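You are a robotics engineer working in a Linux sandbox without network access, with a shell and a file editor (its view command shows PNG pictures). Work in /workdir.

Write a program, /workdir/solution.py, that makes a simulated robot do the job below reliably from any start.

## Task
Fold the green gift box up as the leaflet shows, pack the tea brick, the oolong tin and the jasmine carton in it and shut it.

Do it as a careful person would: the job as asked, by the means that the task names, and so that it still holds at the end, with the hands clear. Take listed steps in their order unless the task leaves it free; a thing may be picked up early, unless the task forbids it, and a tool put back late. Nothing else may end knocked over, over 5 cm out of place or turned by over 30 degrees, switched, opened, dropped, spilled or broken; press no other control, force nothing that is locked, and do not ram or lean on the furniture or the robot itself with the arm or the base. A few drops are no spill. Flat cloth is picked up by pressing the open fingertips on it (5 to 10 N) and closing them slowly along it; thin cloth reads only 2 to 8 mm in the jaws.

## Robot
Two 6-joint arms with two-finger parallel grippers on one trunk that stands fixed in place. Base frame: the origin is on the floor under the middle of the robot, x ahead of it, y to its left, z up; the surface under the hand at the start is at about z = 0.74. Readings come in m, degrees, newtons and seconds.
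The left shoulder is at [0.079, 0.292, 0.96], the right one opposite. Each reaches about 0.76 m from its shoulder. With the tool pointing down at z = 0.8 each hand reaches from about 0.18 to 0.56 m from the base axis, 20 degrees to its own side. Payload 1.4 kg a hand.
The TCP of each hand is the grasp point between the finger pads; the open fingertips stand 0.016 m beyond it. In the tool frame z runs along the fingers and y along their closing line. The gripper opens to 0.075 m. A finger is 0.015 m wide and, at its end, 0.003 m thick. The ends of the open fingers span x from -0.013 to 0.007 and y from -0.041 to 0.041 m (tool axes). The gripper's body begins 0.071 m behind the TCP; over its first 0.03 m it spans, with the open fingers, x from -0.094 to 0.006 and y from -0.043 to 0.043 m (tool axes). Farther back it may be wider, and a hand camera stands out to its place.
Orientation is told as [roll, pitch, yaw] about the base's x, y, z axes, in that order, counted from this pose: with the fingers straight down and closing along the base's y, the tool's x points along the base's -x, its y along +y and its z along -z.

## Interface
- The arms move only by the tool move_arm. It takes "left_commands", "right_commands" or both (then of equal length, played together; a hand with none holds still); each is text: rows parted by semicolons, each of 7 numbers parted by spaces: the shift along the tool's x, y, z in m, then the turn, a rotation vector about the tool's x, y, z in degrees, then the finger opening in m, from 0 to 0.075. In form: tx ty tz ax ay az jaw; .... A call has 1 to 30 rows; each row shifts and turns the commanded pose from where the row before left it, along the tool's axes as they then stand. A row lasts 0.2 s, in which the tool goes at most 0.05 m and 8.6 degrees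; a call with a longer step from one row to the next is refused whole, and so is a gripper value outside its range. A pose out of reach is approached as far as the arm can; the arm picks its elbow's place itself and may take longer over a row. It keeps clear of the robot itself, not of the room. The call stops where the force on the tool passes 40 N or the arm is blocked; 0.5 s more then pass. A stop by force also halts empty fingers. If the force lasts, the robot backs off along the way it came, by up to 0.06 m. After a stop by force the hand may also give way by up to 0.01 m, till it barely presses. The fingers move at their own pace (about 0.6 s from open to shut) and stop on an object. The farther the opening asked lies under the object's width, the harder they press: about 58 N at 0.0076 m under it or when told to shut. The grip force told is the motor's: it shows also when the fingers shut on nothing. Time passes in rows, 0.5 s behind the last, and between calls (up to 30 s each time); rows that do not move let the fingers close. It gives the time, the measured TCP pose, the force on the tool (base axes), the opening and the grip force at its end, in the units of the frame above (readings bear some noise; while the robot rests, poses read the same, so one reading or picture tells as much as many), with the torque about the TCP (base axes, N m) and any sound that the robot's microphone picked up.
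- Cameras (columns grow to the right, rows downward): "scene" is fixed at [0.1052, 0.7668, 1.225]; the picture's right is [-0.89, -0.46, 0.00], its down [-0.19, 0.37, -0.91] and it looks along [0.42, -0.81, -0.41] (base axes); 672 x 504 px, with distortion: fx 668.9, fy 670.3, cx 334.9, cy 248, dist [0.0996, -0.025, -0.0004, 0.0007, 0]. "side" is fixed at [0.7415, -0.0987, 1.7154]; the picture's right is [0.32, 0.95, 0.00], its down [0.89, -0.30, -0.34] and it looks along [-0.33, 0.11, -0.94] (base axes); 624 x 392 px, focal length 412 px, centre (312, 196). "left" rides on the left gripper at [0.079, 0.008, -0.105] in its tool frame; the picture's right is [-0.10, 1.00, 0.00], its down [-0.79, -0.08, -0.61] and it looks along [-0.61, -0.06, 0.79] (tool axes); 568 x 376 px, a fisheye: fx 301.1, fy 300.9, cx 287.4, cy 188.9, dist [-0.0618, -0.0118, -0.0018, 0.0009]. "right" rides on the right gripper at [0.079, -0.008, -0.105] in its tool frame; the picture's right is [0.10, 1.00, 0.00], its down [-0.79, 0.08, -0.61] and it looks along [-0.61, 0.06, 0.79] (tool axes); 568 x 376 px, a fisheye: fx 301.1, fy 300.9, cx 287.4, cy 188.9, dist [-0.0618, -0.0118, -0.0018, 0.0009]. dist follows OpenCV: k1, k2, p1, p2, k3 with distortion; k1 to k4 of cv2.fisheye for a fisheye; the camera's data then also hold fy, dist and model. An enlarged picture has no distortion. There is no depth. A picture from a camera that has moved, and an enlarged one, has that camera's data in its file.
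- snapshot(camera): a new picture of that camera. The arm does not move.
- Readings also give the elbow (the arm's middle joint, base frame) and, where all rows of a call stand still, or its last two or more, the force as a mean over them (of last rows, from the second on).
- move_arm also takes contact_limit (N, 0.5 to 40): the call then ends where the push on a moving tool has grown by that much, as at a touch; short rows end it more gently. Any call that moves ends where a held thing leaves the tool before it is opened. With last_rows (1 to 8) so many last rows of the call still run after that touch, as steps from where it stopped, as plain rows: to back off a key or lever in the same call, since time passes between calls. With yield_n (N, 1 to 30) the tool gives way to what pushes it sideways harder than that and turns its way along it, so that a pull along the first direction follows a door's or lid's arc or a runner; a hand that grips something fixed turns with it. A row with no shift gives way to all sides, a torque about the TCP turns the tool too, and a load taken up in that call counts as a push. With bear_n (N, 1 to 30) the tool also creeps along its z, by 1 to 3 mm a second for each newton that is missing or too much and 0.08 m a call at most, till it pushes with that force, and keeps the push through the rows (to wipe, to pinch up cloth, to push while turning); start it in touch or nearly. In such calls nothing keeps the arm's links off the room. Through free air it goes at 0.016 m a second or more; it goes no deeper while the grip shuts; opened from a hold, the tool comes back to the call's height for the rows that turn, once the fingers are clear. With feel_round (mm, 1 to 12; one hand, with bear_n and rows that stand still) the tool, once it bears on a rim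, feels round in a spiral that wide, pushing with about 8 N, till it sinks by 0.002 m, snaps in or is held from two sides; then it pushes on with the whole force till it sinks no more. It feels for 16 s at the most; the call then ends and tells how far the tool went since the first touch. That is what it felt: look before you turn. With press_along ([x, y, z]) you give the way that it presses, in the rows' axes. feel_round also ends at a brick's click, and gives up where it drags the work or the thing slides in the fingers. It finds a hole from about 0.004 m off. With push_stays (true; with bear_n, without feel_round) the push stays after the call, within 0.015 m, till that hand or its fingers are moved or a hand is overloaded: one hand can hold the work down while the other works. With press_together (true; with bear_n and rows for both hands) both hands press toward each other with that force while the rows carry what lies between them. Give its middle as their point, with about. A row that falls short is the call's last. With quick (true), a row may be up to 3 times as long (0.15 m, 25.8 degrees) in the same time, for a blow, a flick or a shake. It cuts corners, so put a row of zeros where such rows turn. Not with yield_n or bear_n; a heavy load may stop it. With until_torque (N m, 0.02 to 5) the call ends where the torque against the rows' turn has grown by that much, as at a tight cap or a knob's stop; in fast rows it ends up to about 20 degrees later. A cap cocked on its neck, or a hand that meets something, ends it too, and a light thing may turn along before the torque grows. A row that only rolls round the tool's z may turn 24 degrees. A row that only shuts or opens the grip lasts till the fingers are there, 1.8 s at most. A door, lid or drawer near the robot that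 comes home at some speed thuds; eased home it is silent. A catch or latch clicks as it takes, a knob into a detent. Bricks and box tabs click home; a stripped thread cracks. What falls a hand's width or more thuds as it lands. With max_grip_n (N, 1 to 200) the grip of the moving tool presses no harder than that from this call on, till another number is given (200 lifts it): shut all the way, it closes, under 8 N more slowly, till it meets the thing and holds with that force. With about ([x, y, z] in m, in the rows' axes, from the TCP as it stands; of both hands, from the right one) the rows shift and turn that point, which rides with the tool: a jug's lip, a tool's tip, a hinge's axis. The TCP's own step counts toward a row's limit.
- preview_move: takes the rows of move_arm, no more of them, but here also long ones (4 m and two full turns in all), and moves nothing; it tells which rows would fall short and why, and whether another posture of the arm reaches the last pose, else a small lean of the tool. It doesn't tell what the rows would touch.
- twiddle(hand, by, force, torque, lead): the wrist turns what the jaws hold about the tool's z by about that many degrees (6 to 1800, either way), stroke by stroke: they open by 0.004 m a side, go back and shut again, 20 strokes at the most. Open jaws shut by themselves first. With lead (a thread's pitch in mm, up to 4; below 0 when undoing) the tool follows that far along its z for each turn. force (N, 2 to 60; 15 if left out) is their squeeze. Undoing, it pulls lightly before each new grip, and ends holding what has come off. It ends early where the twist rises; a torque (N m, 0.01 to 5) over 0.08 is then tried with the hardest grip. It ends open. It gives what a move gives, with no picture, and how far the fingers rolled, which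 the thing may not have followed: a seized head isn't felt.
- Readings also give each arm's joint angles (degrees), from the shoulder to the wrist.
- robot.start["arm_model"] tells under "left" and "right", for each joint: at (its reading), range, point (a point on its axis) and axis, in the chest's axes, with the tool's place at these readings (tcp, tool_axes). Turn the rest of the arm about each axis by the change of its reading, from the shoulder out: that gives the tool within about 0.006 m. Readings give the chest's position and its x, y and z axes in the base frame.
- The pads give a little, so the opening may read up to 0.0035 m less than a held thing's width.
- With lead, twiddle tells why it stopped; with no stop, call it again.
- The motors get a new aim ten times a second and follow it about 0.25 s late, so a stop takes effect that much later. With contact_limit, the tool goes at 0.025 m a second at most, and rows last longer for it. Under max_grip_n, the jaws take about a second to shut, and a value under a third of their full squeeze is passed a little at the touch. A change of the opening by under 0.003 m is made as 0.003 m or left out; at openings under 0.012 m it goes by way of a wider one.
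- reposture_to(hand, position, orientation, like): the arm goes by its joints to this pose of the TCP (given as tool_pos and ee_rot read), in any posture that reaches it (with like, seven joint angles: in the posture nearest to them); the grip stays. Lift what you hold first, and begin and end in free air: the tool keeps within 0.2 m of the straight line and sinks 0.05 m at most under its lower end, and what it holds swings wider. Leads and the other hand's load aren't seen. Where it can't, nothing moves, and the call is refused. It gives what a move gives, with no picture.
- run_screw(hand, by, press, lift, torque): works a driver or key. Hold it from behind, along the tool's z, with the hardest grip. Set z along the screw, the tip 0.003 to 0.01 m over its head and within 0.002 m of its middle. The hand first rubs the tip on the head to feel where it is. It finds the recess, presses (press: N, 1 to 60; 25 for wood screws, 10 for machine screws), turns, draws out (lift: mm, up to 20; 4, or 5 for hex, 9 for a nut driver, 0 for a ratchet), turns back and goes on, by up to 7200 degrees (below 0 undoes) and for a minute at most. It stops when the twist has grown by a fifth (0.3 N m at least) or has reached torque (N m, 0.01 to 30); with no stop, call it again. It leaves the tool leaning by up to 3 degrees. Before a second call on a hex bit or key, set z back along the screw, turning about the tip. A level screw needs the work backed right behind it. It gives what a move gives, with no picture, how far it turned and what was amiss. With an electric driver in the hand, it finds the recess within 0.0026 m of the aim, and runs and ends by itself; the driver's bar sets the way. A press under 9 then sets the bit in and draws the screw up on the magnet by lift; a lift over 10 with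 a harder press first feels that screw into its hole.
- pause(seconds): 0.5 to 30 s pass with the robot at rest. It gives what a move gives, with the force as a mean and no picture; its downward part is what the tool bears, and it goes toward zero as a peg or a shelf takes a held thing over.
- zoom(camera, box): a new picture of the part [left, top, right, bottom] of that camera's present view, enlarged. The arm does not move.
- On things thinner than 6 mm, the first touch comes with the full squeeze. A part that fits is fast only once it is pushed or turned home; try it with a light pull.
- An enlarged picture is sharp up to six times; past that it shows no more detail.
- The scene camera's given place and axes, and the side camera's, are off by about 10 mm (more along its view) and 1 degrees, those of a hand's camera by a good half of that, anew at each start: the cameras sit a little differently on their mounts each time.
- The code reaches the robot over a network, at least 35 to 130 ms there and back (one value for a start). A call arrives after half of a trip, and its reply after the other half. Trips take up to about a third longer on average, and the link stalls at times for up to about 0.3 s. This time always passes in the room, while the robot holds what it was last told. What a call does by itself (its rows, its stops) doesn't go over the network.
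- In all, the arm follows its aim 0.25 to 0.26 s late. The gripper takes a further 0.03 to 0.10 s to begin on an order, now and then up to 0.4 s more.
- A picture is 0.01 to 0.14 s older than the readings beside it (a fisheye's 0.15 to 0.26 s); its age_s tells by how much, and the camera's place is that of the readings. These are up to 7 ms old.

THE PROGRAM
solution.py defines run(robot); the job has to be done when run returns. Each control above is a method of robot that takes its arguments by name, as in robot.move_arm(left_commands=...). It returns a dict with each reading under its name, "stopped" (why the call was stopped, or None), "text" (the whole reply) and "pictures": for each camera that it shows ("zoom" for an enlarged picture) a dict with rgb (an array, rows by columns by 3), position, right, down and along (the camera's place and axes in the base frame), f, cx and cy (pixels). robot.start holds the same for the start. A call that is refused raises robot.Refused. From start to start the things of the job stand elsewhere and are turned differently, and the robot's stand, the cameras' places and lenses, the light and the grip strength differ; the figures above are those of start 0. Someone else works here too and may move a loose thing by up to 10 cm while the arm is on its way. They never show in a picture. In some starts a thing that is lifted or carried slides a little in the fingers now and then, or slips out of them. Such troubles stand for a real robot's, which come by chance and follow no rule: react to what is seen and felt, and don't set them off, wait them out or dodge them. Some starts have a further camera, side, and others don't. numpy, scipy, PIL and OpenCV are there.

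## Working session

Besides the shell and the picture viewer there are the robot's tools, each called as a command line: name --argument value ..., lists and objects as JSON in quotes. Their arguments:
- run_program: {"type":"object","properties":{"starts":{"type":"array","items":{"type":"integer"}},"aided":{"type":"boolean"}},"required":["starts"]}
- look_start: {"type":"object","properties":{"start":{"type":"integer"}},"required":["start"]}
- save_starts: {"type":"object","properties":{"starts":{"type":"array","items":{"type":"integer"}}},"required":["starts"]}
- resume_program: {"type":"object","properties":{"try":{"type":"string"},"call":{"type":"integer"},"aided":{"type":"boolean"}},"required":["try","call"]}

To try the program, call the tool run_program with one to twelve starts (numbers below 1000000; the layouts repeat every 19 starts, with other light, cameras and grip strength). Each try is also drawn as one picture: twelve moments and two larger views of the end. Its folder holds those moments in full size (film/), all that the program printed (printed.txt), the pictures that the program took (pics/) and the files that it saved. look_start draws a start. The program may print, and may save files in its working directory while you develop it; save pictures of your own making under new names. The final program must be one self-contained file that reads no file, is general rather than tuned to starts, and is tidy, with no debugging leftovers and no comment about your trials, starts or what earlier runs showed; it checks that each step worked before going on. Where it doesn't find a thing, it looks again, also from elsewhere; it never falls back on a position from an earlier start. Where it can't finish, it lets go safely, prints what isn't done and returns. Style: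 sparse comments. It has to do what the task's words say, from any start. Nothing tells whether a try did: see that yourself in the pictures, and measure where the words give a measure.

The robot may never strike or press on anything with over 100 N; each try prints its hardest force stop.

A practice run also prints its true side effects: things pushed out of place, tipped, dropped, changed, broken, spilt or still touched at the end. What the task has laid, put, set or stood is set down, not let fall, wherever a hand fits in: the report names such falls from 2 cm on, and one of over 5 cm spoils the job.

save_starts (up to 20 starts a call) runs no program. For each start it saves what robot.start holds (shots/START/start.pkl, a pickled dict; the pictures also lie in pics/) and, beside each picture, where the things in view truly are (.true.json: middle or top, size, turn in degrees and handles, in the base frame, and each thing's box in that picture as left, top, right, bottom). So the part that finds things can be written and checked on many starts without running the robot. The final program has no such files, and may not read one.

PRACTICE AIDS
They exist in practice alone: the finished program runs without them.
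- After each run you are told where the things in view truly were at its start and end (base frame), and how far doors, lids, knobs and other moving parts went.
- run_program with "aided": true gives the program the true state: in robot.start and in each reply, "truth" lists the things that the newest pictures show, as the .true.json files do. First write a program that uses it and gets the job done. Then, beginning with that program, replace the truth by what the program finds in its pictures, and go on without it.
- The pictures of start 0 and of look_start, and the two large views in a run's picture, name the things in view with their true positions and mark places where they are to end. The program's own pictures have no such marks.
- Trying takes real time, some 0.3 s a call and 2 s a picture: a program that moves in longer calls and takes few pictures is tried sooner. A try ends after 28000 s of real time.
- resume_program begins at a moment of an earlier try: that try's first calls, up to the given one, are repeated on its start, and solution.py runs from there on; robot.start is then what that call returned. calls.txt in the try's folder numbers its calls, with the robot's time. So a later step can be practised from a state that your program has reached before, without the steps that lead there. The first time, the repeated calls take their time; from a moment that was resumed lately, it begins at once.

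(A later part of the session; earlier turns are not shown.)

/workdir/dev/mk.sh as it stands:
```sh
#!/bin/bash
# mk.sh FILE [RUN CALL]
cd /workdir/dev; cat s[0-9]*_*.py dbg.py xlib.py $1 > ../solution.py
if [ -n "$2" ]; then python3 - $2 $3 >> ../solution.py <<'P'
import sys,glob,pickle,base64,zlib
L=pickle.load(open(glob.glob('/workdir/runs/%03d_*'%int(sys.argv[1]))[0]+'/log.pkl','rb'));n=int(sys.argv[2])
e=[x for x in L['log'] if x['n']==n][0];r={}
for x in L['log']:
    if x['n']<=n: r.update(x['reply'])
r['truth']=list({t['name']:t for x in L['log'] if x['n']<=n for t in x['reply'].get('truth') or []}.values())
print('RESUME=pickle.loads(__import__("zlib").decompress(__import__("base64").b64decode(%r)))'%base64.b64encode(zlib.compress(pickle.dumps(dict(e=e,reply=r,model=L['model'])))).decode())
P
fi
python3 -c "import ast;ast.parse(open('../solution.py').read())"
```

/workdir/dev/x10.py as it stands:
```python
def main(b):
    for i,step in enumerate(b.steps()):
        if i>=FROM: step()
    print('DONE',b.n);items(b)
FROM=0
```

```bash
cd /workdir/dev; cat s60_job.py s70_fold.py
```

```text
class Job(Rig):
    def __init__(self, robot):
        super().__init__(robot)
        self.box, self.angles = np.eye(4), dict.fromkeys(NAMES, 0.)
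        self.calibration = Calibration(self)

    def shoot(self, camera):
        """A picture and the camera's best known pose in the base frame."""
        picture = Picture(self.call('snapshot', camera=camera)['pictures'][camera])
        if camera not in self.arms:
            return picture, picture.pose
        arm = self.arms[camera]
        return picture, arm.pose @ inv(arm.chain.fk(arm.q)) @ picture.pose @ twist(arm.mount)

    def obstacles(self, hand):
        """Points on the box, the table, the robot's trunk and the other arm."""
        other = self.arms[LEFT if hand == RIGHT else RIGHT]
        middles, radii = other.spheres(other.q)
        shell = middles[:, None] + radii[:, None, None] * np.r_[np.eye(3), -np.eye(3)]
        return cKDTree(np.r_[apply(self.box, box_points(self.angles)), shell.reshape(-1, 3), FURNITURE])

    def clearance(self, hand, q, obstacles):
        middles, radii = self.arms[hand].spheres(q)
        return (np.minimum(obstacles.query(middles)[0], middles[:, 2] - TABLE - 0.02) - radii).min()

    def route(self, hand, way):
        """Joint poses that lead to the waypoint, over the box if the straight way is not clear."""
        arm, obstacles, best = self.arms[hand], self.obstacles(hand), (-1, None)

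        def detours(M):
            x, y, z = apply(M, TIP)
            lifted, high = pose(p=(0, 0, 0.07)) @ M, Way(rot(Y, -35) @ DOWN, (np.clip(x, 0.34, 0.45), y, TABLE + 0.27)).pose
            return [], [lifted], [high], [lifted, high]

        for rise in detours(arm.pose):
            for fall in detours(way.pose):
                stops = [arm.q]
                for M in rise + fall[::-1] + [way.pose]:
                    stops.append(arm.solve(M, stops[-1]))
                    if stops[-1] is None:
                        break
                else:
                    gaps = [self.clearance(hand, q, obstacles) for a, b in zip(stops, stops[1:]) for q in np.linspace(a, b, 9)]
                    gap = min(min(gaps) - min(gaps[0], gaps[-1], 0.02), 0) - 0.0005 * len(stops)
                    best = max(best, (gap, stops[1:]), key=lambda option: option[0])
                    if gap > -0.0025:
                        return best[1]
        return best[1]

    def travel(self, ways):
        """Moves free hands to their waypoints, one after the other."""
        for hand, way in ways.items():
            arm = self.arms[hand]
            for _ in range(3):
                stops, lost = self.route(hand, way), arm.lost
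                if stops is None:
                    raise GiveUp(f'the {hand} hand cannot reach a pose that it needs')
                if lost:
                    arm.goal = arm.q
                arm.target, arm.lost = stops[-1], False
                path = [(q, arm.jaw) for q in stops[:-1]] + [(stops[-1], arm.jaw if way.jaw is None else way.jaw)]
                if self.play({hand: path}, step=0.04, turn=8):
                    if lost:
                        arm.goal = arm.q
                        self.play({hand: path[-1:]})
                    break
            else:
                raise GiveUp(f'the way of the {hand} hand is blocked')

    def park(self, *hands):
        """Takes the hands aside, to where their cameras overlook the work."""
        for hand in sorted(hands or self.arms, key=lambda hand: -self.arms[hand].place()[2]):
            arm = self.arms[hand]
            eye = np.array([0.25, 0.27 * arm.side, TABLE + 0.345])
            way = Way(attitude((0.385, 0, TABLE + 0.05) - eye, -X) @ rot(Y, 18), eye, jaw=OPEN, at=CAMERA)
            if np.linalg.norm(arm.place(CAMERA) - eye) > 0.02 or arm.jaw < OPEN:
                self.travel({hand: way})

    def view_flat(self, hand):
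        picture, camera = self.shoot(hand)
        camera = inv(self.box) @ camera
        best = (None, None, 0)
        for nudge in ((0, 0), (.08, 0), (-.08, 0), (0, .08), (0, -.08)):
            fit = fit_flat(picture, fit_flat(picture, camera @ twist(np.r_[0, 0, 0, nudge, 0]))[0], (8, 5, 3, 3))
            best = max(best, fit, key=lambda f: f[2])
            if best[2] > 350:
                break
        if best[2] > 200:
            self.calibration.add(hand, picture, *best[:2])
        return best[2]

    def viewpoint(self, hand, target, yaw, lean, pitch, distance):
        """The tool pose from which the hand's camera looks at the target."""
        side = self.arms[hand].side
        R = rot(X, -lean * side) @ rot(Y, pitch) @ rot(Z, -yaw * side) @ DOWN
        return Way(R, target - R @ (-0.61, 0, 0.79) * distance, at=CAMERA)

    def calibrate(self, count):
        for hand, arm in self.arms.items():
            self.view_flat(hand)
            done = 0
            for view in VIEWPOINTS:
                for pull in (0, 0.06, 0.12):
                    way = self.viewpoint(hand, apply(self.box, CENTROID) + pull * arm.side * Y, *view)
                    if arm.solve(way.pose) is not None and way.pose[0, 3] > 0.2:
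                        done += self.go({hand: way}, step=0.04, turn=8, hold=1) and self.view_flat(hand) > 200
                        break
                if done == count:
                    break
            self.park(hand)

    def finger(self, hand, p, force=(0, 0, 0), lean=25):
        """Shut fingers that point down at p (base frame), leaning to their own side."""
        return Way(attitude((0.15, -self.arms[hand].side * np.tan(np.radians(lean)), -1), -X), p, force, jaw=0)

    def slide_blank(self, goal):
        """One stroke of two fingertips that takes the flat blank toward the goal."""
        start, turn = self.box, wrap(yaw_of(goal) - yaw_of(self.box))
        share = 1 / np.ceil(abs(turn) / 46 + 1e-6)
        first, last = apply(start, CENTROID), apply(goal, CENTROID)
        track = [pose(rot(Z, yaw_of(start) + turn * u), first + (last - first) * u) @ pose(p=-CENTROID)
                 for u in np.linspace(0, share, 6)]
        spots = np.array([apply(M, SPOTS) for M in track])
        off = np.abs(spots[..., 0] - 0.39).max(0)
        apart = (spots[:, :, None, 1] - spots[:, None, :, 1]).min(0)
        pair = np.unravel_index(np.argmax(np.minimum(apart, 0.24) - 0.2 * apart - 1.2 * np.maximum(off[:, None], off)), apart.shape)
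        lines = {hand: spots[:, k] for hand, k in zip(self.arms, pair)}
        self.go({hand: [self.finger(hand, line[0] + lift * Z) for lift in (0.06, 0.012)] for hand, line in lines.items()})
        self.go({hand: self.finger(hand, line[0], -5 * Z) for hand, line in lines.items()}, step=0.01)
        before = np.array([arm.place() for arm in self.arms.values()])
        for line, touch in zip(lines.values(), before):
            line += touch - line[0]
        pull = {hand: unit(line[-1] - line[-2]) * 2.5 - 5 * Z for hand, line in lines.items()}
        self.go({hand: [self.finger(hand, b, unit(b - a) * 2.5 - 5 * Z) for a, b in zip(line, line[1:])]
                 for hand, line in lines.items()}, step=0.012)
        for _ in range(3 * (share == 1)):
            lag = {hand: (line[-1] - self.arms[hand].place()) * (1, 1, 0) for hand, line in lines.items()}
            if np.abs(list(lag.values())).max() > 0.005:
                pull = {hand: pull[hand] + np.clip(lag[hand] * 150, -2, 2) for hand in lines}
                self.go({hand: self.finger(hand, line[-1], pull[hand]) for hand, line in lines.items()}, step=0.008)
        after = np.array([arm.place() for arm in self.arms.values()])
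        self.go({hand: [self.finger(hand, p + 0.002 * Z), self.finger(hand, p + 0.06 * Z)]
                 for hand, p in zip(self.arms, after)}, step=0.015)
        a, b = before[1] - before[0], after[1] - after[0]
        R = rot(Z, np.degrees(np.arctan2(b[1], b[0]) - np.arctan2(a[1], a[0])))
        self.calibration.moved(pose(R, (after.mean(0) - R @ before.mean(0)) * (1, 1, 0)) @ start)


FURNITURE = np.array([(x, y, z) for y in np.arange(-0.37, 0.38, 0.02) for x, z in ((0.15, 0.85), (0.15, 0.875), (0.15, 0.9), (0.12, 0.9))])
SPOTS = np.array([(x, y, 0.003) for x, y in [(0, -.08), (0, 0), (0, .08), (0, .16), (0, .2), (0, .24)]]
                 + [(s * x, y, 0.003) for s in (-1, 1) for x, y in
                    [(.06, -.08), (.06, 0), (.06, .08), (.06, .14), (.06, .19), (.05, .24), (.12, -.025), (.12, .025), (.18, -.02), (.18, .02)]])
VIEWPOINTS = [(20, 35, -5, .27), (60, 15, 0, .24), (125, 0, -15, .27), (80, -15, 0, .25), (40, -10, 20, .26),
              (-25, 0, 15, .28), (0, 10, 15, .24), (110, 15, -30, .33), (60, 30, -20, .3), (45, 25, -20, .35)]
class Folder(Job):
    def crease(self, name):
        return Crease(self.box, name, self.angles)

    def pinch(self, hand, name, length, tilt, pitch=0, x=0.):
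        """Takes a lying panel between its crease and its edge and tips the hand to raise it."""
        crease, arm = self.crease(name), self.arms[hand]
        inside = min((OPEN - length) * 0.6, 0.013)

        def way(tip, width, inside, press=0., lift=0., jaw=None, share=0.):
            R = crease.astride(90 + tip, pitch)
            inner = finger(R, -crease.out, width)
            way = Way(R, crease.point(180, inside, x) + (HALF + lift) * Z, -press * Z, jaw, inner)
            way.at = inner + (TIP - inner) * share
            return way

        self.travel({hand: way(-3, OPEN, inside, lift=0.065, jaw=OPEN)})
        self.go({hand: way(-3, OPEN, inside, lift=0.004)})
        self.settle(hand)
        self.go({hand: way(-3, OPEN, inside, 22, share=0.2)}, step=0.01)
        self.go({hand: way(-3, length + inside - 0.002, inside - 0.002, 22, jaw=0.03, share=0.2)}, hold=5, max_grip_n=16)
        held = arm.width > length * np.cos(np.radians(self.angles[name])) - 0.008
        for tip, grip in ((10, 16), (tilt, 22 if tilt > 16 else 16)):
            held = held and self.go({hand: way(tip, arm.width, 0.003, 21)}, step=0.005, turn=3, max_grip_n=grip)
        if held:
            self.call('pause', seconds=4)
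        else:
            tilt = 0
        self.go({hand: way(tilt, OPEN, 0.006, 2, jaw=OPEN)}, hold=2)
        self.go({hand: [way(0, OPEN, inside, lift=0.01), way(0, OPEN, inside, lift=0.08)]}, max_grip_n=200)
        return held

    def sweep(self, hand, crease, start, end, way, force=0., inward=0., stride=10):
        """Pushes a panel round along way(angle), harder wherever it lags, and tells how far it got."""
        arm, angle = self.arms[hand], start
        for _ in range(20):
            asked = min(angle + stride, end + 1)
            aim, normal = way(asked), crease.ray(asked + 90)
            aim.force = force * (normal - inward * crease.ray(asked))
            if not self.go({hand: aim}, step=0.012):
                break
            lag = (apply(aim.pose, aim.at) - arm.place(aim.at)) @ normal
            angle = asked - np.degrees(lag / crease.radius(arm.place(aim.at)))
            if angle > end - 1.5 or arm.push(aim.at) @ normal > 20:
                break
            force = max(force + min(lag / arm.give(normal, aim.at), 4), 0)
        return angle

    def fold_back_wall(self, end):
        """The left hand holds the base while the right one gets under the lid and lays the back wall over."""
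        crease, rest = self.crease('back'), self.angles['back']
        lying = rest < 45

        def holder(lift, press=0.):
            spot = crease.point(180, 0.07 if lying else 0.097, 0.01)
            return Way(crease.astride(124 if lying else 142, 10), spot + (HALF + lift) * Z, -press * Z, 0)

        def under(radius, angle, tool, force=0., gap=0.):
            return Way(crease.astride(tool, 10), crease.point(angle, radius, 0.01, 0.004 + gap), force * crease.ray(angle + 90), 0)

        def pusher(angle, radius=0.046, force=0., gap=0.):
            return under(radius, angle, np.interp(angle, (65, 110, 155), (28, 32, 68)), force, gap)

        self.go({LEFT: [holder(0.08), holder(0.01)]})
        self.go({LEFT: holder(0, 12 if lying else 9)}, step=0.01)
        if lying:
            self.go({RIGHT: [under(0.25, 18, 40), under(0.235, 2.2, 40)]})
            self.settle(RIGHT)
            self.go({RIGHT: [under(0.2, 2.2, 40), under(0.185, 15, 33, 2), under(0.15, 35, 28, 2),
                             under(0.09, 52, 25, 2), pusher(65, 0.036, 2)]}, step=0.015)
        else:
            self.go({RIGHT: [under(0.2, 30, 35), pusher(rest, 0.045, gap=0.02), pusher(rest, gap=0.005)]})
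            self.settle(RIGHT)
        reached = self.sweep(RIGHT, crease, max(rest, 70), 122 if lying else end, pusher)
        self.call('pause', seconds=4 if lying else 8)
        self.go({RIGHT: [pusher(angle) for angle in np.linspace(reached, 60, 6)] + [under(0.2, 30, 35)]}, step=0.015)
        self.go({LEFT: [holder(0.002), holder(0.06)]}, step=0.015)

    def fold_front_wall(self, end):
        """The left hand takes the front wall by its faces and lays it over; the right one keeps the box from sliding."""
        crease, back, rest = self.crease('front'), self.crease('back'), self.angles['front']

        def grip(angle, radius=0.043, jaw=0., down=0.):
            return Way(crease.astride(max(angle, 38), 22), crease.point(angle, radius, 0.015), -down * Z, jaw)

        def pusher(angle, tool=None, jaw=0.03):
            R = crease.astride(tool or np.interp(angle, (120, 155), (95, 72)), 22)
            return Way(R, crease.point(angle, 0.046, 0.015, 0.002), jaw=jaw, at=finger(R, crease.out, jaw))

        def stop(gap, lift, force=(0, 0, 0)):
            return Way(back.astride(33, 10), back.point(0, 0.004 + gap, 0.015) + lift * Z, force, 0)

        self.go({LEFT: [grip(max(rest, 50), 0.12, 0.026), grip(rest, 0.075, 0.026), grip(rest, jaw=0.026)],
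                 RIGHT: [stop(0.12, 0.1), stop(0.03, 0.02), stop(0.008, 0.004)]})
        self.settle(LEFT, RIGHT)
        self.go({LEFT: grip(max(rest, 38), down=4)}, hold=4)
        self.go({LEFT: [grip(a, down=np.interp(a, (40, 90, 118), (5, 8, 12))) for a in np.linspace(max(rest, 38), 118, 7)]},
                step=0.008, turn=5)
        self.go({RIGHT: [stop(0, 0.002, -2 * back.out), stop(0, 0, -3 * back.out - 6 * Z)]}, step=0.005)
        self.go({LEFT: [pusher(120, 116, 0.012), pusher(120, 116, 0.012), pusher(122)]}, turn=5)
        reached = self.sweep(LEFT, crease, 122, end, pusher, 1.5, 0.15)
        self.call('pause', seconds=8)
        self.go({LEFT: [pusher(a) for a in np.linspace(reached, 95, 5)] + [grip(90, jaw=0.03), grip(90, 0.1, 0.03)]}, step=0.012)
        self.go({RIGHT: [stop(0.006, 0.006), stop(0.12, 0.1)]})

    def at(self, x, y, z=0.):
        return apply(self.box, (x, y, z))

    def aim(self, along, stalk):
        return attitude(self.box[:3, :3] @ along, self.box[:3, :3] @ stalk)

    def turn_box(self, goal):
        """The right hand takes the front wall by its faces and slides the box round to the goal."""
        crease, start = self.crease('front'), self.box
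        turn = wrap(yaw_of(goal) - yaw_of(start))

        def way(share, lift=0., jaw=0.):
            box = pose(rot(Z, turn * share) @ start[:3, :3], start[:3, 3] + share * (goal - start)[:3, 3])
            spot = apply(box @ inv(start), crease.point(self.angles['front'], 0.042)) + 0.04 * box[:3, 0]
            return Way(attitude(-Z, box[:3, 0]), spot + lift * Z, jaw=jaw)

        self.travel({RIGHT: way(0, 0.06, 0.035)})
        self.go({RIGHT: way(0, jaw=0.035)})
        self.settle(RIGHT)
        self.jaws(RIGHT, 0)
        held = self.arms[RIGHT].width > 0.001
        if held:
            self.go({RIGHT: [way(u) for u in np.linspace(0, 1, 6)]}, step=0.015, turn=6)
            self.box = goal
        self.jaws(RIGHT, 0.035)
        self.go({RIGHT: way(float(held), 0.09, 0.035)})
        return held

    def hold_base(self, side, x=0.025, jaw=0.054):
        """The hand on this side pins the base, its open jaws propping the long walls; returns the ways that let go."""
        hand, R = RIGHT if side > 0 else LEFT, self.aim((-side * 0.5, 0, -1), side * X)

        def way(back, lift, jaw, press=0.):
            return Way(R, self.at(side * (x + back), 0, 0.003 + lift), -press * Z, jaw, TIP + 0.006 * X)

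        self.travel({hand: way(0.07, 0.1, 0.03)})
        self.go({hand: way(0, 0.008, 0.03)})
        self.settle(hand)
        self.go({hand: way(0, -0.001, jaw, 3)}, step=0.005)
        self.go({hand: way(0, 0, jaw, 21)}, step=0.01)
        return {hand: [way(0, 0, jaw, 2), way(0, 0.012, 0.03), way(0.07, 0.1, 0.03)]}

    def fold_ear(self, name, end, nudge=False):
        """A fingertip swings the ear round past its place, so that it springs back to a right angle."""
        (kind, side), crease, rest = name, self.crease(name), self.angles[name]
        hand, back = RIGHT if side > 0 else LEFT, kind == 'back ear'

        def way(angle, gap=0., lift=0.):
            yaw = np.interp(angle, (-25, 60, 152), (-10, 5, 42) if back else (5, -5, -15))
            roll = np.interp(angle, (60, 152), (-45, -63)) if back else np.interp(angle, (-25, 60), (-18, 0))
            along = rot(Z, -yaw * side) @ rot(Y, -side * (43 if back else 55)) @ (-side * X)
            R = self.aim(along, rot(along, roll * side) @ Z)
            p = crease.point(angle, 0.038, 0, np.interp(angle, (0, 90), (0.014, 0.005)) + gap)
            return Way(R, p + crease.ahead * (TABLE + 0.031 + lift - p[2]), jaw=0)

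        self.travel({hand: way(rest, 0.03, 0.06)})
        self.go({hand: way(rest, 0.015)})
        self.go({hand: [way(a) for a in np.linspace(rest, end, 10)]}, step=0.012)
        self.settle(hand)
        self.call('pause', seconds=7)
        self.go({hand: [way(a) for a in np.linspace(end, 80, 5)] + [way(70, 0.02, 0.08)]}, step=0.015)

    def roll(self, side):
        """One hand tips the box by its front wall; the other gets under the side wall and rolls it into the slots."""
        hand, other = (RIGHT, LEFT)[::side]
        crease, front, rest = self.crease(('outer', side)), self.crease('front'), self.angles['front']

        def holder(angle, radius=0.03, jaw=0., tip=0., press=0.):
            across, heel = self.box[:3, 0] * side, self.at(0, 0.055)
            turn = rot(self.box[:3, 0], -tip)
            R = attitude(across * 0.5 - front.ray(angle), -across)
            return Way(turn @ R, heel + turn @ (front.point(angle, radius) - across * 0.045 - heel), -press * Z, jaw)

        def scoop(radius, lift):
            return Way(crease.astride(38, 20), crease.point(0, radius, -0.02) + lift * Z, jaw=0)

        def way(outer, top, inner, tool, jaw=None, radius=0.04, force=0., lift=0.):
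            fold = Crease(self.box, ('inner', side), {('outer', side): outer, ('top', side): top})
            R, p = crease.astride(tool, 20), fold.point(inner, radius, -0.02, 0.002)
            if jaw is None:
                jaw = ((crease.origin - p) @ crease.out + HALF) / np.sin(np.radians(tool))
            return Way(R, p + lift * Z, force * fold.ray(inner + 80), jaw, finger(R, -crease.out, jaw))

        def nudge(angle, x=0.112):
            return Way(crease.astride(38), self.crease('back').point(angle, 0.112, 0, 0.008) + x * crease.out, jaw=0)

        behind, self.heard = min(self.angles['back'], 80) - 9, ''
        self.travel({other: holder(rest, 0.09, 0.035), hand: nudge(behind, 0.16)})
        self.go({other: holder(rest, jaw=0.035), hand: nudge(behind)})
        self.settle(other)
        self.jaws(other, 0)
        self.go({other: [holder(91), holder(91, press=8)]}, step=0.008)
        self.go({hand: nudge(99)}, step=0.012, hold=3)
        self.go({hand: [nudge(behind), nudge(behind, 0.16), scoop(0.15, 0.05), scoop(0.14, 0.004)]})
        self.settle(hand)
        self.go({other: [holder(90), holder(90, tip=13)]}, step=0.008)
        self.go({hand: scoop(0.11, 0.003)}, step=0.012)
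        self.go({other: [holder(90, press=2), holder(90, press=14)]}, step=0.008)
        self.go({hand: [way(15, 4, 4, 35, 0), way(35, 7, 7, 33, 0), way(55, 8, 8, 33, 0, 0.035), way(75, 8, 8, 35, 0, 0.028),
                        way(90, 8, 8, 40, 0, 0.025), way(90, 20, 12, 50, 0, 0.025, 2), way(90, 35, 12, 65, 0, 0.025, 2)]}, step=0.012)
        self.go({hand: [way(90, 35, 12, 65, jaw, 0.025, 1) for jaw in np.linspace(0.004, 0.052, 13)]})
        self.go({hand: way(90, 68, 12, 70, 0.052, 0.025, 2)}, step=0.008)
        for hem in range(100, 181, 10):
            radius, tool = np.interp(hem, (100, 135, 180), (0.027, 0.046, 0.04)), np.interp(hem, (100, 140, 180), (74, 83, 90))
            top = np.interp(hem, (130, 170), (90, 72))
            self.go({hand: way(90, top, hem - top, tool, radius=radius, force=3)}, step=0.008)
        for _ in range(20):
            self.go({hand: way(90, 70, 110, 90, 0.002, 0.04)}, hold=4)
            if self.arms[hand].width < 0.0105:
                break
        for jaw in (0.0095, 0.0101, 0.009, 0.0098, 0.0106):
            if self.heard.count('click') < 2:
                self.go({hand: way(90, 90, 90, 90, 0.004, 0.05)}, hold=3)
                self.jaws(hand, jaw, hold=4)
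        clicked = 'click' in self.heard
        jaw = 0.03 if clicked else OPEN
        self.go({hand: way(90, 90, 90, 90, jaw, 0.05)}, hold=2)
        self.go({hand: way(90, 90, 90, 90, jaw, 0.05, lift=0.07), other: holder(90)}, step=0.015)
        self.go({other: [holder(90, jaw=0.035)] * 3 + [holder(90, 0.11, 0.035)]}, step=0.02)
        return clicked

    def press_wall(self, side):
        """A fingertip on the rolled wall pushes its tabs down into the slots."""
        hand, R = RIGHT if side > 0 else LEFT, self.aim((0, 0.35, -1), side * X)
        way = lambda lift, press=0.: Way(R, self.at(side * 0.0875, -0.01, 0.062 + lift), -press * Z, 0, TIP + 0.001 * X)
        self.heard = ''
        self.travel({hand: way(0.05)})
        self.go({hand: way(0.006)})
        self.settle(hand)
        self.go({hand: [way(0, 3), way(0, 22)]}, step=0.008, hold=2)
        self.go({hand: [way(0), way(0.05)]}, step=0.015)
        return 'click' in self.heard


def finger(R, toward, width):
    """The inside of that fingertip which lies on the side `toward`, in tool axes."""
    return TIP + Y * np.sign(R[:, 1] @ toward) * width / 2
```

```bash
cd /workdir/dev; cat s80_pack.py s85_lid.py s90_task.py; cat xlib.py
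```

```text
class Packer(Folder):
    def grip(self, item, pitch, lift=0., jaw=None, press=0.):
        """The fingers on the long sides of an item, the wrist drawn back along it by pitch."""
        R = item[:3, :3] @ attitude((0, np.tan(np.radians(pitch)), -1), -Y)
        return Way(R, apply(item, (0, -0.008, 0.008 + lift)), -press * Z, jaw)

    def ease(self, hand, *ways):
        """How easily the hand gets there: the least of its joints' slack and its room, as a share of enough."""
        arm, least = self.arms[hand], 1
        for way in ways:
            q = arm.solve(way.pose, arm.chain.rest)
            if q is None:
                return -1
            middles, radii = arm.spheres(q)
            room = (cKDTree(FURNITURE).query(middles)[0] - radii).min()
            least = min(np.abs(q[:, None] - arm.chain.limits).min() / 0.15, room / 0.03, least)
        return least

    def best_grip(self, hand, item, pitches=(15, 30, 0, -20, 44), skews=(0, 15, -15, 30, -30)):
        """(ease, how the jaws are turned on the item, pitch). Skewed jaws square the item as they shut."""
        best = (-2,)
        for skew in skews:
            for turn in (skew, skew + 180) if item[0, 1] > 0 else (skew + 180, skew):
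                for pitch in pitches:
                    M = item @ pose(rot(Z, turn))
                    best = max(best, (self.ease(hand, self.grip(M, pitch), self.grip(M, pitch, 0.06)), turn, pitch), key=lambda o: o[0])
                    if best[0] > 0.7:
                        return best
        return best

    def take(self, hand, name, turn, pitch):
        """Grips the item where it is seen from just above it; returns the pose gripped, or None if it is not held."""
        arm = self.arms[hand]
        self.travel({hand: self.grip(self.items[name] @ pose(rot(Z, turn)), pitch, 0.07, OPEN)})
        if not self.spot_item(hand, name):
            return None
        item = self.items[name] @ pose(rot(Z, turn))
        self.go({hand: [self.grip(item, pitch, 0.04, 0.072), self.grip(item, pitch)]}, step=0.02)
        self.settle(hand)
        self.jaws(hand, 0, max_grip_n=35)
        self.carrying = 0.033 < arm.width < (0.056 if turn % 180 else 0.044)
        if not self.carrying:
            self.release(hand, item, pitch, OPEN)
        return item if self.carrying else None

    def release(self, hand, place, pitch, opening):
        self.carrying = False
        self.go({hand: self.grip(place, pitch, jaw=opening)}, hold=3, max_grip_n=200)
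        self.go({hand: self.grip(place, pitch, 0.09)}, step=0.02)

    def shift(self, hand, name, turn, pitch, spot):
        """Carries an item low over the table to the spot."""
        item = self.take(hand, name, turn, pitch)
        if item is not None:
            turn = wrap(yaw_of(spot) - yaw_of(item))
            track = [flat_pose(*(item + u * (spot - item))[:2, 3], yaw_of(item) + u * turn) for u in np.linspace(0, 1, 4)]
            self.go({hand: [self.grip(M, pitch, 0.035) for M in track]})
            self.go({hand: self.grip(spot, pitch, press=2)}, step=0.012)
            self.release(hand, spot, pitch, 0.066)
            self.items[name] = spot

    def pack(self, hand, name, lowered, slid):
        """Lowers an item into the box at x = lowered and slides it along the floor."""
        inside = lambda x: self.box @ pose(p=(x, -0.002, 0.003))
        item = self.take(hand, name, self.best_grip(hand, self.items[name], [30], [0])[1], 30)
        if item is not None:
            beside = inside(-0.19 * self.arms[hand].side) @ pose(p=-0.01 * Y)
            self.go({hand: [self.grip(item, 30, 0.03), self.grip(beside, 30, 0.08), self.grip(inside(lowered), 30, 0.075)]})
            self.settle(hand)
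            self.go({hand: self.grip(inside(lowered), 30, 0.003)}, step=0.012)
            self.go({hand: [self.grip(inside(slid), 30, 0.002), self.grip(inside(slid), 30, press=2)]}, step=0.008)
            self.release(hand, inside(slid), 30, 0.046)
            self.items[name] = inside(slid)


class Closer(Packer):
    def tuck_grip(self, side, lid, tuck, radius, jaw=0., press=0.):
        """The hand on this side astride the tuck, pressing along the lid."""
        fold, outward = Crease(self.box, 'tuck', {**self.angles, 'lid': lid}), self.box[:3, 0] * side
        R = attitude(-outward * 0.5 - fold.ray(tuck), outward)
        return Way(R, fold.point(tuck, radius) + outward * (0.015 + tuck * 1.5e-4), -press * fold.out, jaw)

    def fold_wing(self, side, end):
        """One hand holds the lid upright from above; a fingertip of the other swings the wing round past its place."""
        hand, other = (RIGHT, LEFT)[::side]
        lid, upright, rest = self.angles['lid'], 87 - self.angles['back'], self.angles['wing', side]
        crease = Crease(self.box, ('wing', side), {**self.angles, 'lid': upright})
        holder = lambda lid, radius=-0.01, jaw=0., press=0.: self.tuck_grip(-side, lid, 0, radius, jaw, press)

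        def way(angle, gap=0., aside=0.):
            along = rot(Z, side * np.interp(angle, (0, 70, 160), (6, 0, -22))) @ (-side, 0, -np.interp(angle, (0, 90), (0.5, 0.36)))
            R = self.aim(along, rot(along, side * np.interp(angle, (0, 160), (10, -15))) @ -Z)
            p = crease.point(angle, 0.038, 0.014, np.interp(angle, (0, 70, 130, 160), (0.008, 0.002, 0.003, 0.005)) + gap)
            return Way(R, p + self.box[:3, 0] * side * aside, jaw=0)

        self.travel({other: holder(lid, 0.062, 0.05)})
        self.go({other: holder(lid, jaw=0.05)})
        self.settle(other)
        self.jaws(other, 0)
        self.go({other: [holder(upright), holder(upright, press=12)]}, step=0.008)
        self.travel({hand: way(rest, 0.015, 0.05)})
        self.go({hand: way(rest, 0.015)})
        self.go({hand: [way(a) for a in np.linspace(rest, 120, 7)]}, step=0.012)
        reached = self.sweep(hand, crease, 120, end, way)
        self.call('pause', seconds=7)
        self.go({hand: [way(a) for a in np.linspace(reached, 80, 5)] + [way(80, aside=0.07)]}, step=0.015)
        self.go({other: [holder(upright)] + [holder(upright, jaw=0.04)] * 3 + [holder(upright, 0.062, 0.04)]}, step=0.02)
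        self.park(other)

    def follow(self, hand, ways, force=(0, 0, 0)):
        """Goes from waypoint to waypoint, pushing harder by what the hand lagged; returns the last push."""
        arm, free = self.arms[hand], self.box[:3, 0]
        for way in ways:
            way.force = np.asarray(force, float)
            self.go({hand: way}, step=0.012)
            levers, lag = arm.levers(way.at), apply(way.pose, way.at) - arm.place(way.at)
            force = force + 0.6 * np.linalg.solve(levers.T @ (levers / STIFFNESS[:, None]), lag - free * (lag @ free))
            force *= min(1, 9 / np.linalg.norm(force))
        return force

    def pin_wall(self):
        """The left hand pins the box by the top of its left wall; returns the ways that let go."""
        def way(lift, press=0., x=-0.085):
            return Way(self.aim((0.5, 0, -1), (1, -0.4, 0)), self.at(x, -0.032, 0.062 + lift), -press * Z, 0.018)

        self.travel({LEFT: way(0.05)})
        self.go({LEFT: way(0.005)})
        self.settle(LEFT)
        self.go({LEFT: [way(0, 3), way(0, 18)]}, step=0.008)
        return {LEFT: [way(0), way(0.015, x=-0.09), way(0.06, x=-0.2)]}

    def bend_tuck(self, end):
        """The right hand takes the tuck by its faces and bends it forward while the lid leans back."""
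        lid, tuck = self.angles['lid'], self.angles['tuck']
        way = lambda lid, tuck, radius=0.026, jaw=0.: self.tuck_grip(1, lid, tuck, radius, jaw)
        self.travel({RIGHT: way(lid, tuck, 0.075, 0.045)})
        self.go({RIGHT: way(lid, tuck, jaw=0.045)})
        self.settle(RIGHT)
        self.jaws(RIGHT, 0)
        self.go({RIGHT: [way(*a) for a in np.linspace((lid, tuck), (-8, 70), 6)]}, step=0.012, turn=5)
        self.follow(RIGHT, [way(*a) for a in np.linspace((-20, 92), (72 - end, end), 4)])
        self.call('pause', seconds=6)
        self.go({RIGHT: [way(*a) for a in np.linspace((72 - end, end), (-12, 70), 5)]}, step=0.015)
        self.go({RIGHT: [way(-12, 70, radius, 0.035) for radius in (0.026, 0.026, 0.08)]}, step=0.02)

    def lead_tuck(self):
        """The right hand, astride the fold, leads the tuck down behind the front wall."""
        def astride(lid, tuck, gap=0., slack=0.):
            fold = Crease(self.box, 'tuck', {**self.angles, 'lid': lid})
            tool = -lid * 0.47
            R = attitude(-0.7 * self.box[:3, 0] - fold.ray(tool), self.box[:3, 0])
            p = fold.point(tuck, 0.035 - lid * 6e-5, 0, 0.002)
            jaw = ((p - fold.origin) @ fold.up + 0.002) / np.cos(np.radians(tool)) + slack
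            return Way(R, p + 0.02 * self.box[:3, 0] - gap * R[:, 2], jaw=jaw, at=finger(R, fold.up, jaw) + 0.006 * X)

        lid, tuck = self.angles['lid'], self.angles['tuck']
        self.travel({RIGHT: astride(lid, tuck, 0.045, 0.02)})
        self.go({RIGHT: astride(lid, tuck, 0.005, 0.012)})
        self.settle(RIGHT)
        path = [astride(*a) for a in np.linspace((lid, tuck, 0, 0.012), (max(lid, 10), 114, 0, 0), 5)[1:]]
        self.follow(RIGHT, path + [astride(a, 114) for a in (20, 30, 40, 48, 53, 53, 60, 66, 70) if a > lid])
        self.go({RIGHT: [astride(70, 100, 0, 0.01), astride(70, 100, 0.04, 0.02)]}, step=0.012)

    def press_lid(self):
        def way(lid, gap=0., force=0.):
            return Way(self.aim((-0.5, 0.15, -1), X), self.crease('lid').point(lid, 0.085, 0, 0.002 + gap), -force * Z, 0)

        self.travel({RIGHT: way(65, 0.04)})
        self.go({RIGHT: [way(70), way(80, force=4), way(90, force=6), way(90, force=14)]}, step=0.008)
        self.call('pause', seconds=10)
        self.go({RIGHT: [way(90), way(90, 0.06)]}, step=0.012)


ITEMS = {'tea brick': (-0.03, -0.03), 'oolong tin': (0.03, -0.003), 'jasmine carton': (0.046, 0.044)}


class Task(Closer):
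    def __init__(self, robot):
        super().__init__(robot)
        self.items, self.middle = {}, 0.38

    def repeat(self, tries, what, done, attempt):
        for count in range(tries):
            if done():
                return
            attempt(count)
        if not done():
            raise GiveUp(what)

    def hand_for(self, name):
        return LEFT if self.items[name][1, 3] > 0 else RIGHT

    def survey(self):
        self.park()
        box, _ = find_blank([self.shoot(camera) for camera in ('scene', LEFT, RIGHT)])
        self.calibration.moved(box)
        self.calibrate(3)
        self.middle = np.clip(apply(self.box, box_points({}))[:, 0].max() - 0.225, 0.355, 0.405)
        self.find_items()

    def room(self, spot, name):
        return min(np.linalg.norm((M - spot)[:2, 3]) for other, M in self.items.items() if other != name)

    def handy(self, name):
        return self.best_grip(self.hand_for(name), self.items[name], [30], [0])[0] > 0.7

    def stow(self, name):
        """Sets the item down beside the work, out of the hands' way and ready to be picked up."""
        hand, x = self.hand_for(name), self.items[name][0, 3]
        side, (_, turn, pitch) = self.arms[hand].side, self.best_grip(hand, self.items[name])
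        row = 0.41 if side > 0 else -0.455
        spots = [flat_pose(far, row + side * y, -90) for far in np.arange(0.37, 0.52, 0.02) for y in (0, 0.03, 0.06, -0.12)]
        spots.sort(key=lambda M: abs(M[1, 3] - row) + 0.2 * abs(M[0, 3] - x) - 10 * min(self.room(M, name), 0.1))
        spot = next((M for M in spots if self.ease(hand, self.grip(M, pitch), self.grip(M, pitch, 0.09)) > 0.35), spots[0])
        self.shift(hand, name, turn, pitch, spot)
        self.park(hand)
        self.find_items()

    def clear_table(self):
        for name in sorted(ITEMS, key=lambda name: -abs(self.items[name][1, 3])):
            self.repeat(5, f'the {name} could not be set aside',
                        lambda: not -0.43 < self.items[name][1, 3] < 0.39 and self.handy(name), lambda _: self.stow(name))

    def lies_at(self, goal, metres, degrees):
        return np.linalg.norm((self.box - goal)[:2, 3]) < metres and abs(wrap(yaw_of(self.box) - yaw_of(goal))) < degrees

    def place_blank(self):
        """Slides the blank sideways on, so that each hand faces one of the long walls."""
        goal = flat_pose(self.middle, 0, 180)

        def slide(_):
            self.slide_blank(goal)
            self.park()
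            for hand in self.arms:
                self.view_flat(hand)

        self.repeat(7, 'the blank could not be slid into place', lambda: self.lies_at(goal, 0.02, 8), slide)
        self.calibrate(7)
        self.look()

    def raise_long_walls(self):
        a = self.angles

        def back(count):
            if a['back'] < 45 and apply(panel_frames(a)['tuck'], (0, 0.267, 0))[2] < 0.007:
                self.pinch(RIGHT, 'tuck', 0.0508, 25 if count else 15)
                self.look({'tuck': a['tuck'] + 6})
            else:
                self.fold_back_wall(162)
                self.look({'back': 64 if a['back'] < 45 else 85})

        def front(count):
            if a['front'] < 20:
                self.pinch(LEFT, 'front', 0.0575, 30 if count else 15, 15 if count else 0, 0.02)
                self.look({'front': a['front'] + 8})
            else:
                self.fold_front_wall(155 if a['front'] < 45 else 162)
                self.look({'front': 88})

        self.repeat(9, 'the back wall is not up', lambda: a['back'] > 72, back)
        self.repeat(9, 'the front wall is not up', lambda: a['front'] > 72, front)

    def square_box(self):
        goal = flat_pose(0.365, 0, -90, self.box[2, 3])

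        def turn(_):
            self.turn_box(goal)
            self.look()

        self.repeat(3, 'the box could not be turned to the robot', lambda: self.lies_at(goal, 0.016, 6), turn)

    def fold_ears(self, side):
        out = lambda: [name for name in (('back ear', side), ('front ear', side)) if self.angles[name] < 72]

        def fold(count):
            self.square_box()
            let_go, ears = self.hold_base(-side), out()
            for ear in ears:
                self.fold_ear(ear, 155 + 3 * count)
            self.go(let_go)
            self.look(dict.fromkeys(ears, 87))

        self.repeat(3, 'an ear is not folded in', lambda: not out(), fold)

    def roll_wall(self, side):
        a = self.angles

        def roll(_):
            self.square_box()
            if a['top', side] > 73 and a['inner', side] > 85:
                self.press_wall(side)
            else:
                self.roll(side)
            self.look({('outer', side): 90, ('top', side): 82, ('inner', side): 97, 'front': 90, 'back': 90})

        self.repeat(4, 'a side wall is not locked', lambda: a['top', side] > 79.5 and a['outer', side] > 85, roll)

    def packed(self, name):
        return (np.abs(apply(inv(self.box), self.items[name][:3, 3])[:2]) < (0.075, 0.04)).all()

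    def pack_item(self, name):
        def put(_):
            self.square_box()
            if not self.handy(name):
                return self.stow(name)
            self.pack(self.hand_for(name), name, *ITEMS[name])
            self.look()
            self.find_items()

        self.repeat(5, f'the {name} is not in the box', lambda: self.packed(name), put)

    def fold_in_wing(self, side):
        def fold(count):
            self.square_box()
            self.fold_wing(side, 158 + 4 * count)
            self.look({('wing', side): 91})

        self.repeat(3, 'a wing of the lid is not folded', lambda: self.angles['wing', side] > 84, fold)

    def shut_lid(self):
        a = self.angles

        def shut(count):
            if a['lid'] > 58 and a['tuck'] > 85:
                self.press_lid()
                return self.look({'lid': 90, 'tuck': 90})
            let_go, bent = self.pin_wall(), a['tuck'] > 56
            self.lead_tuck() if bent else self.bend_tuck(120 + 4 * count)
            self.go(let_go)
            self.look({'lid': 66, 'tuck': 103} if bent else {'lid': -13, 'tuck': 65})

        self.repeat(7, 'the lid is not shut', lambda: a['lid'] > 87, shut)

    def steps(self):
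        return ([self.survey, self.clear_table, self.place_blank, self.raise_long_walls, self.square_box]
                + [lambda side=side, step=step: step(side) for step in (self.fold_ears, self.roll_wall) for side in (1, -1)]
                + [lambda name=name: self.pack_item(name) for name in ITEMS]
                + [lambda side=side: self.fold_in_wing(side) for side in (1, -1)] + [self.shut_lid])
```

```bash
cd /workdir/dev; ./mk.sh x10.py
```

```text
(no output)
```

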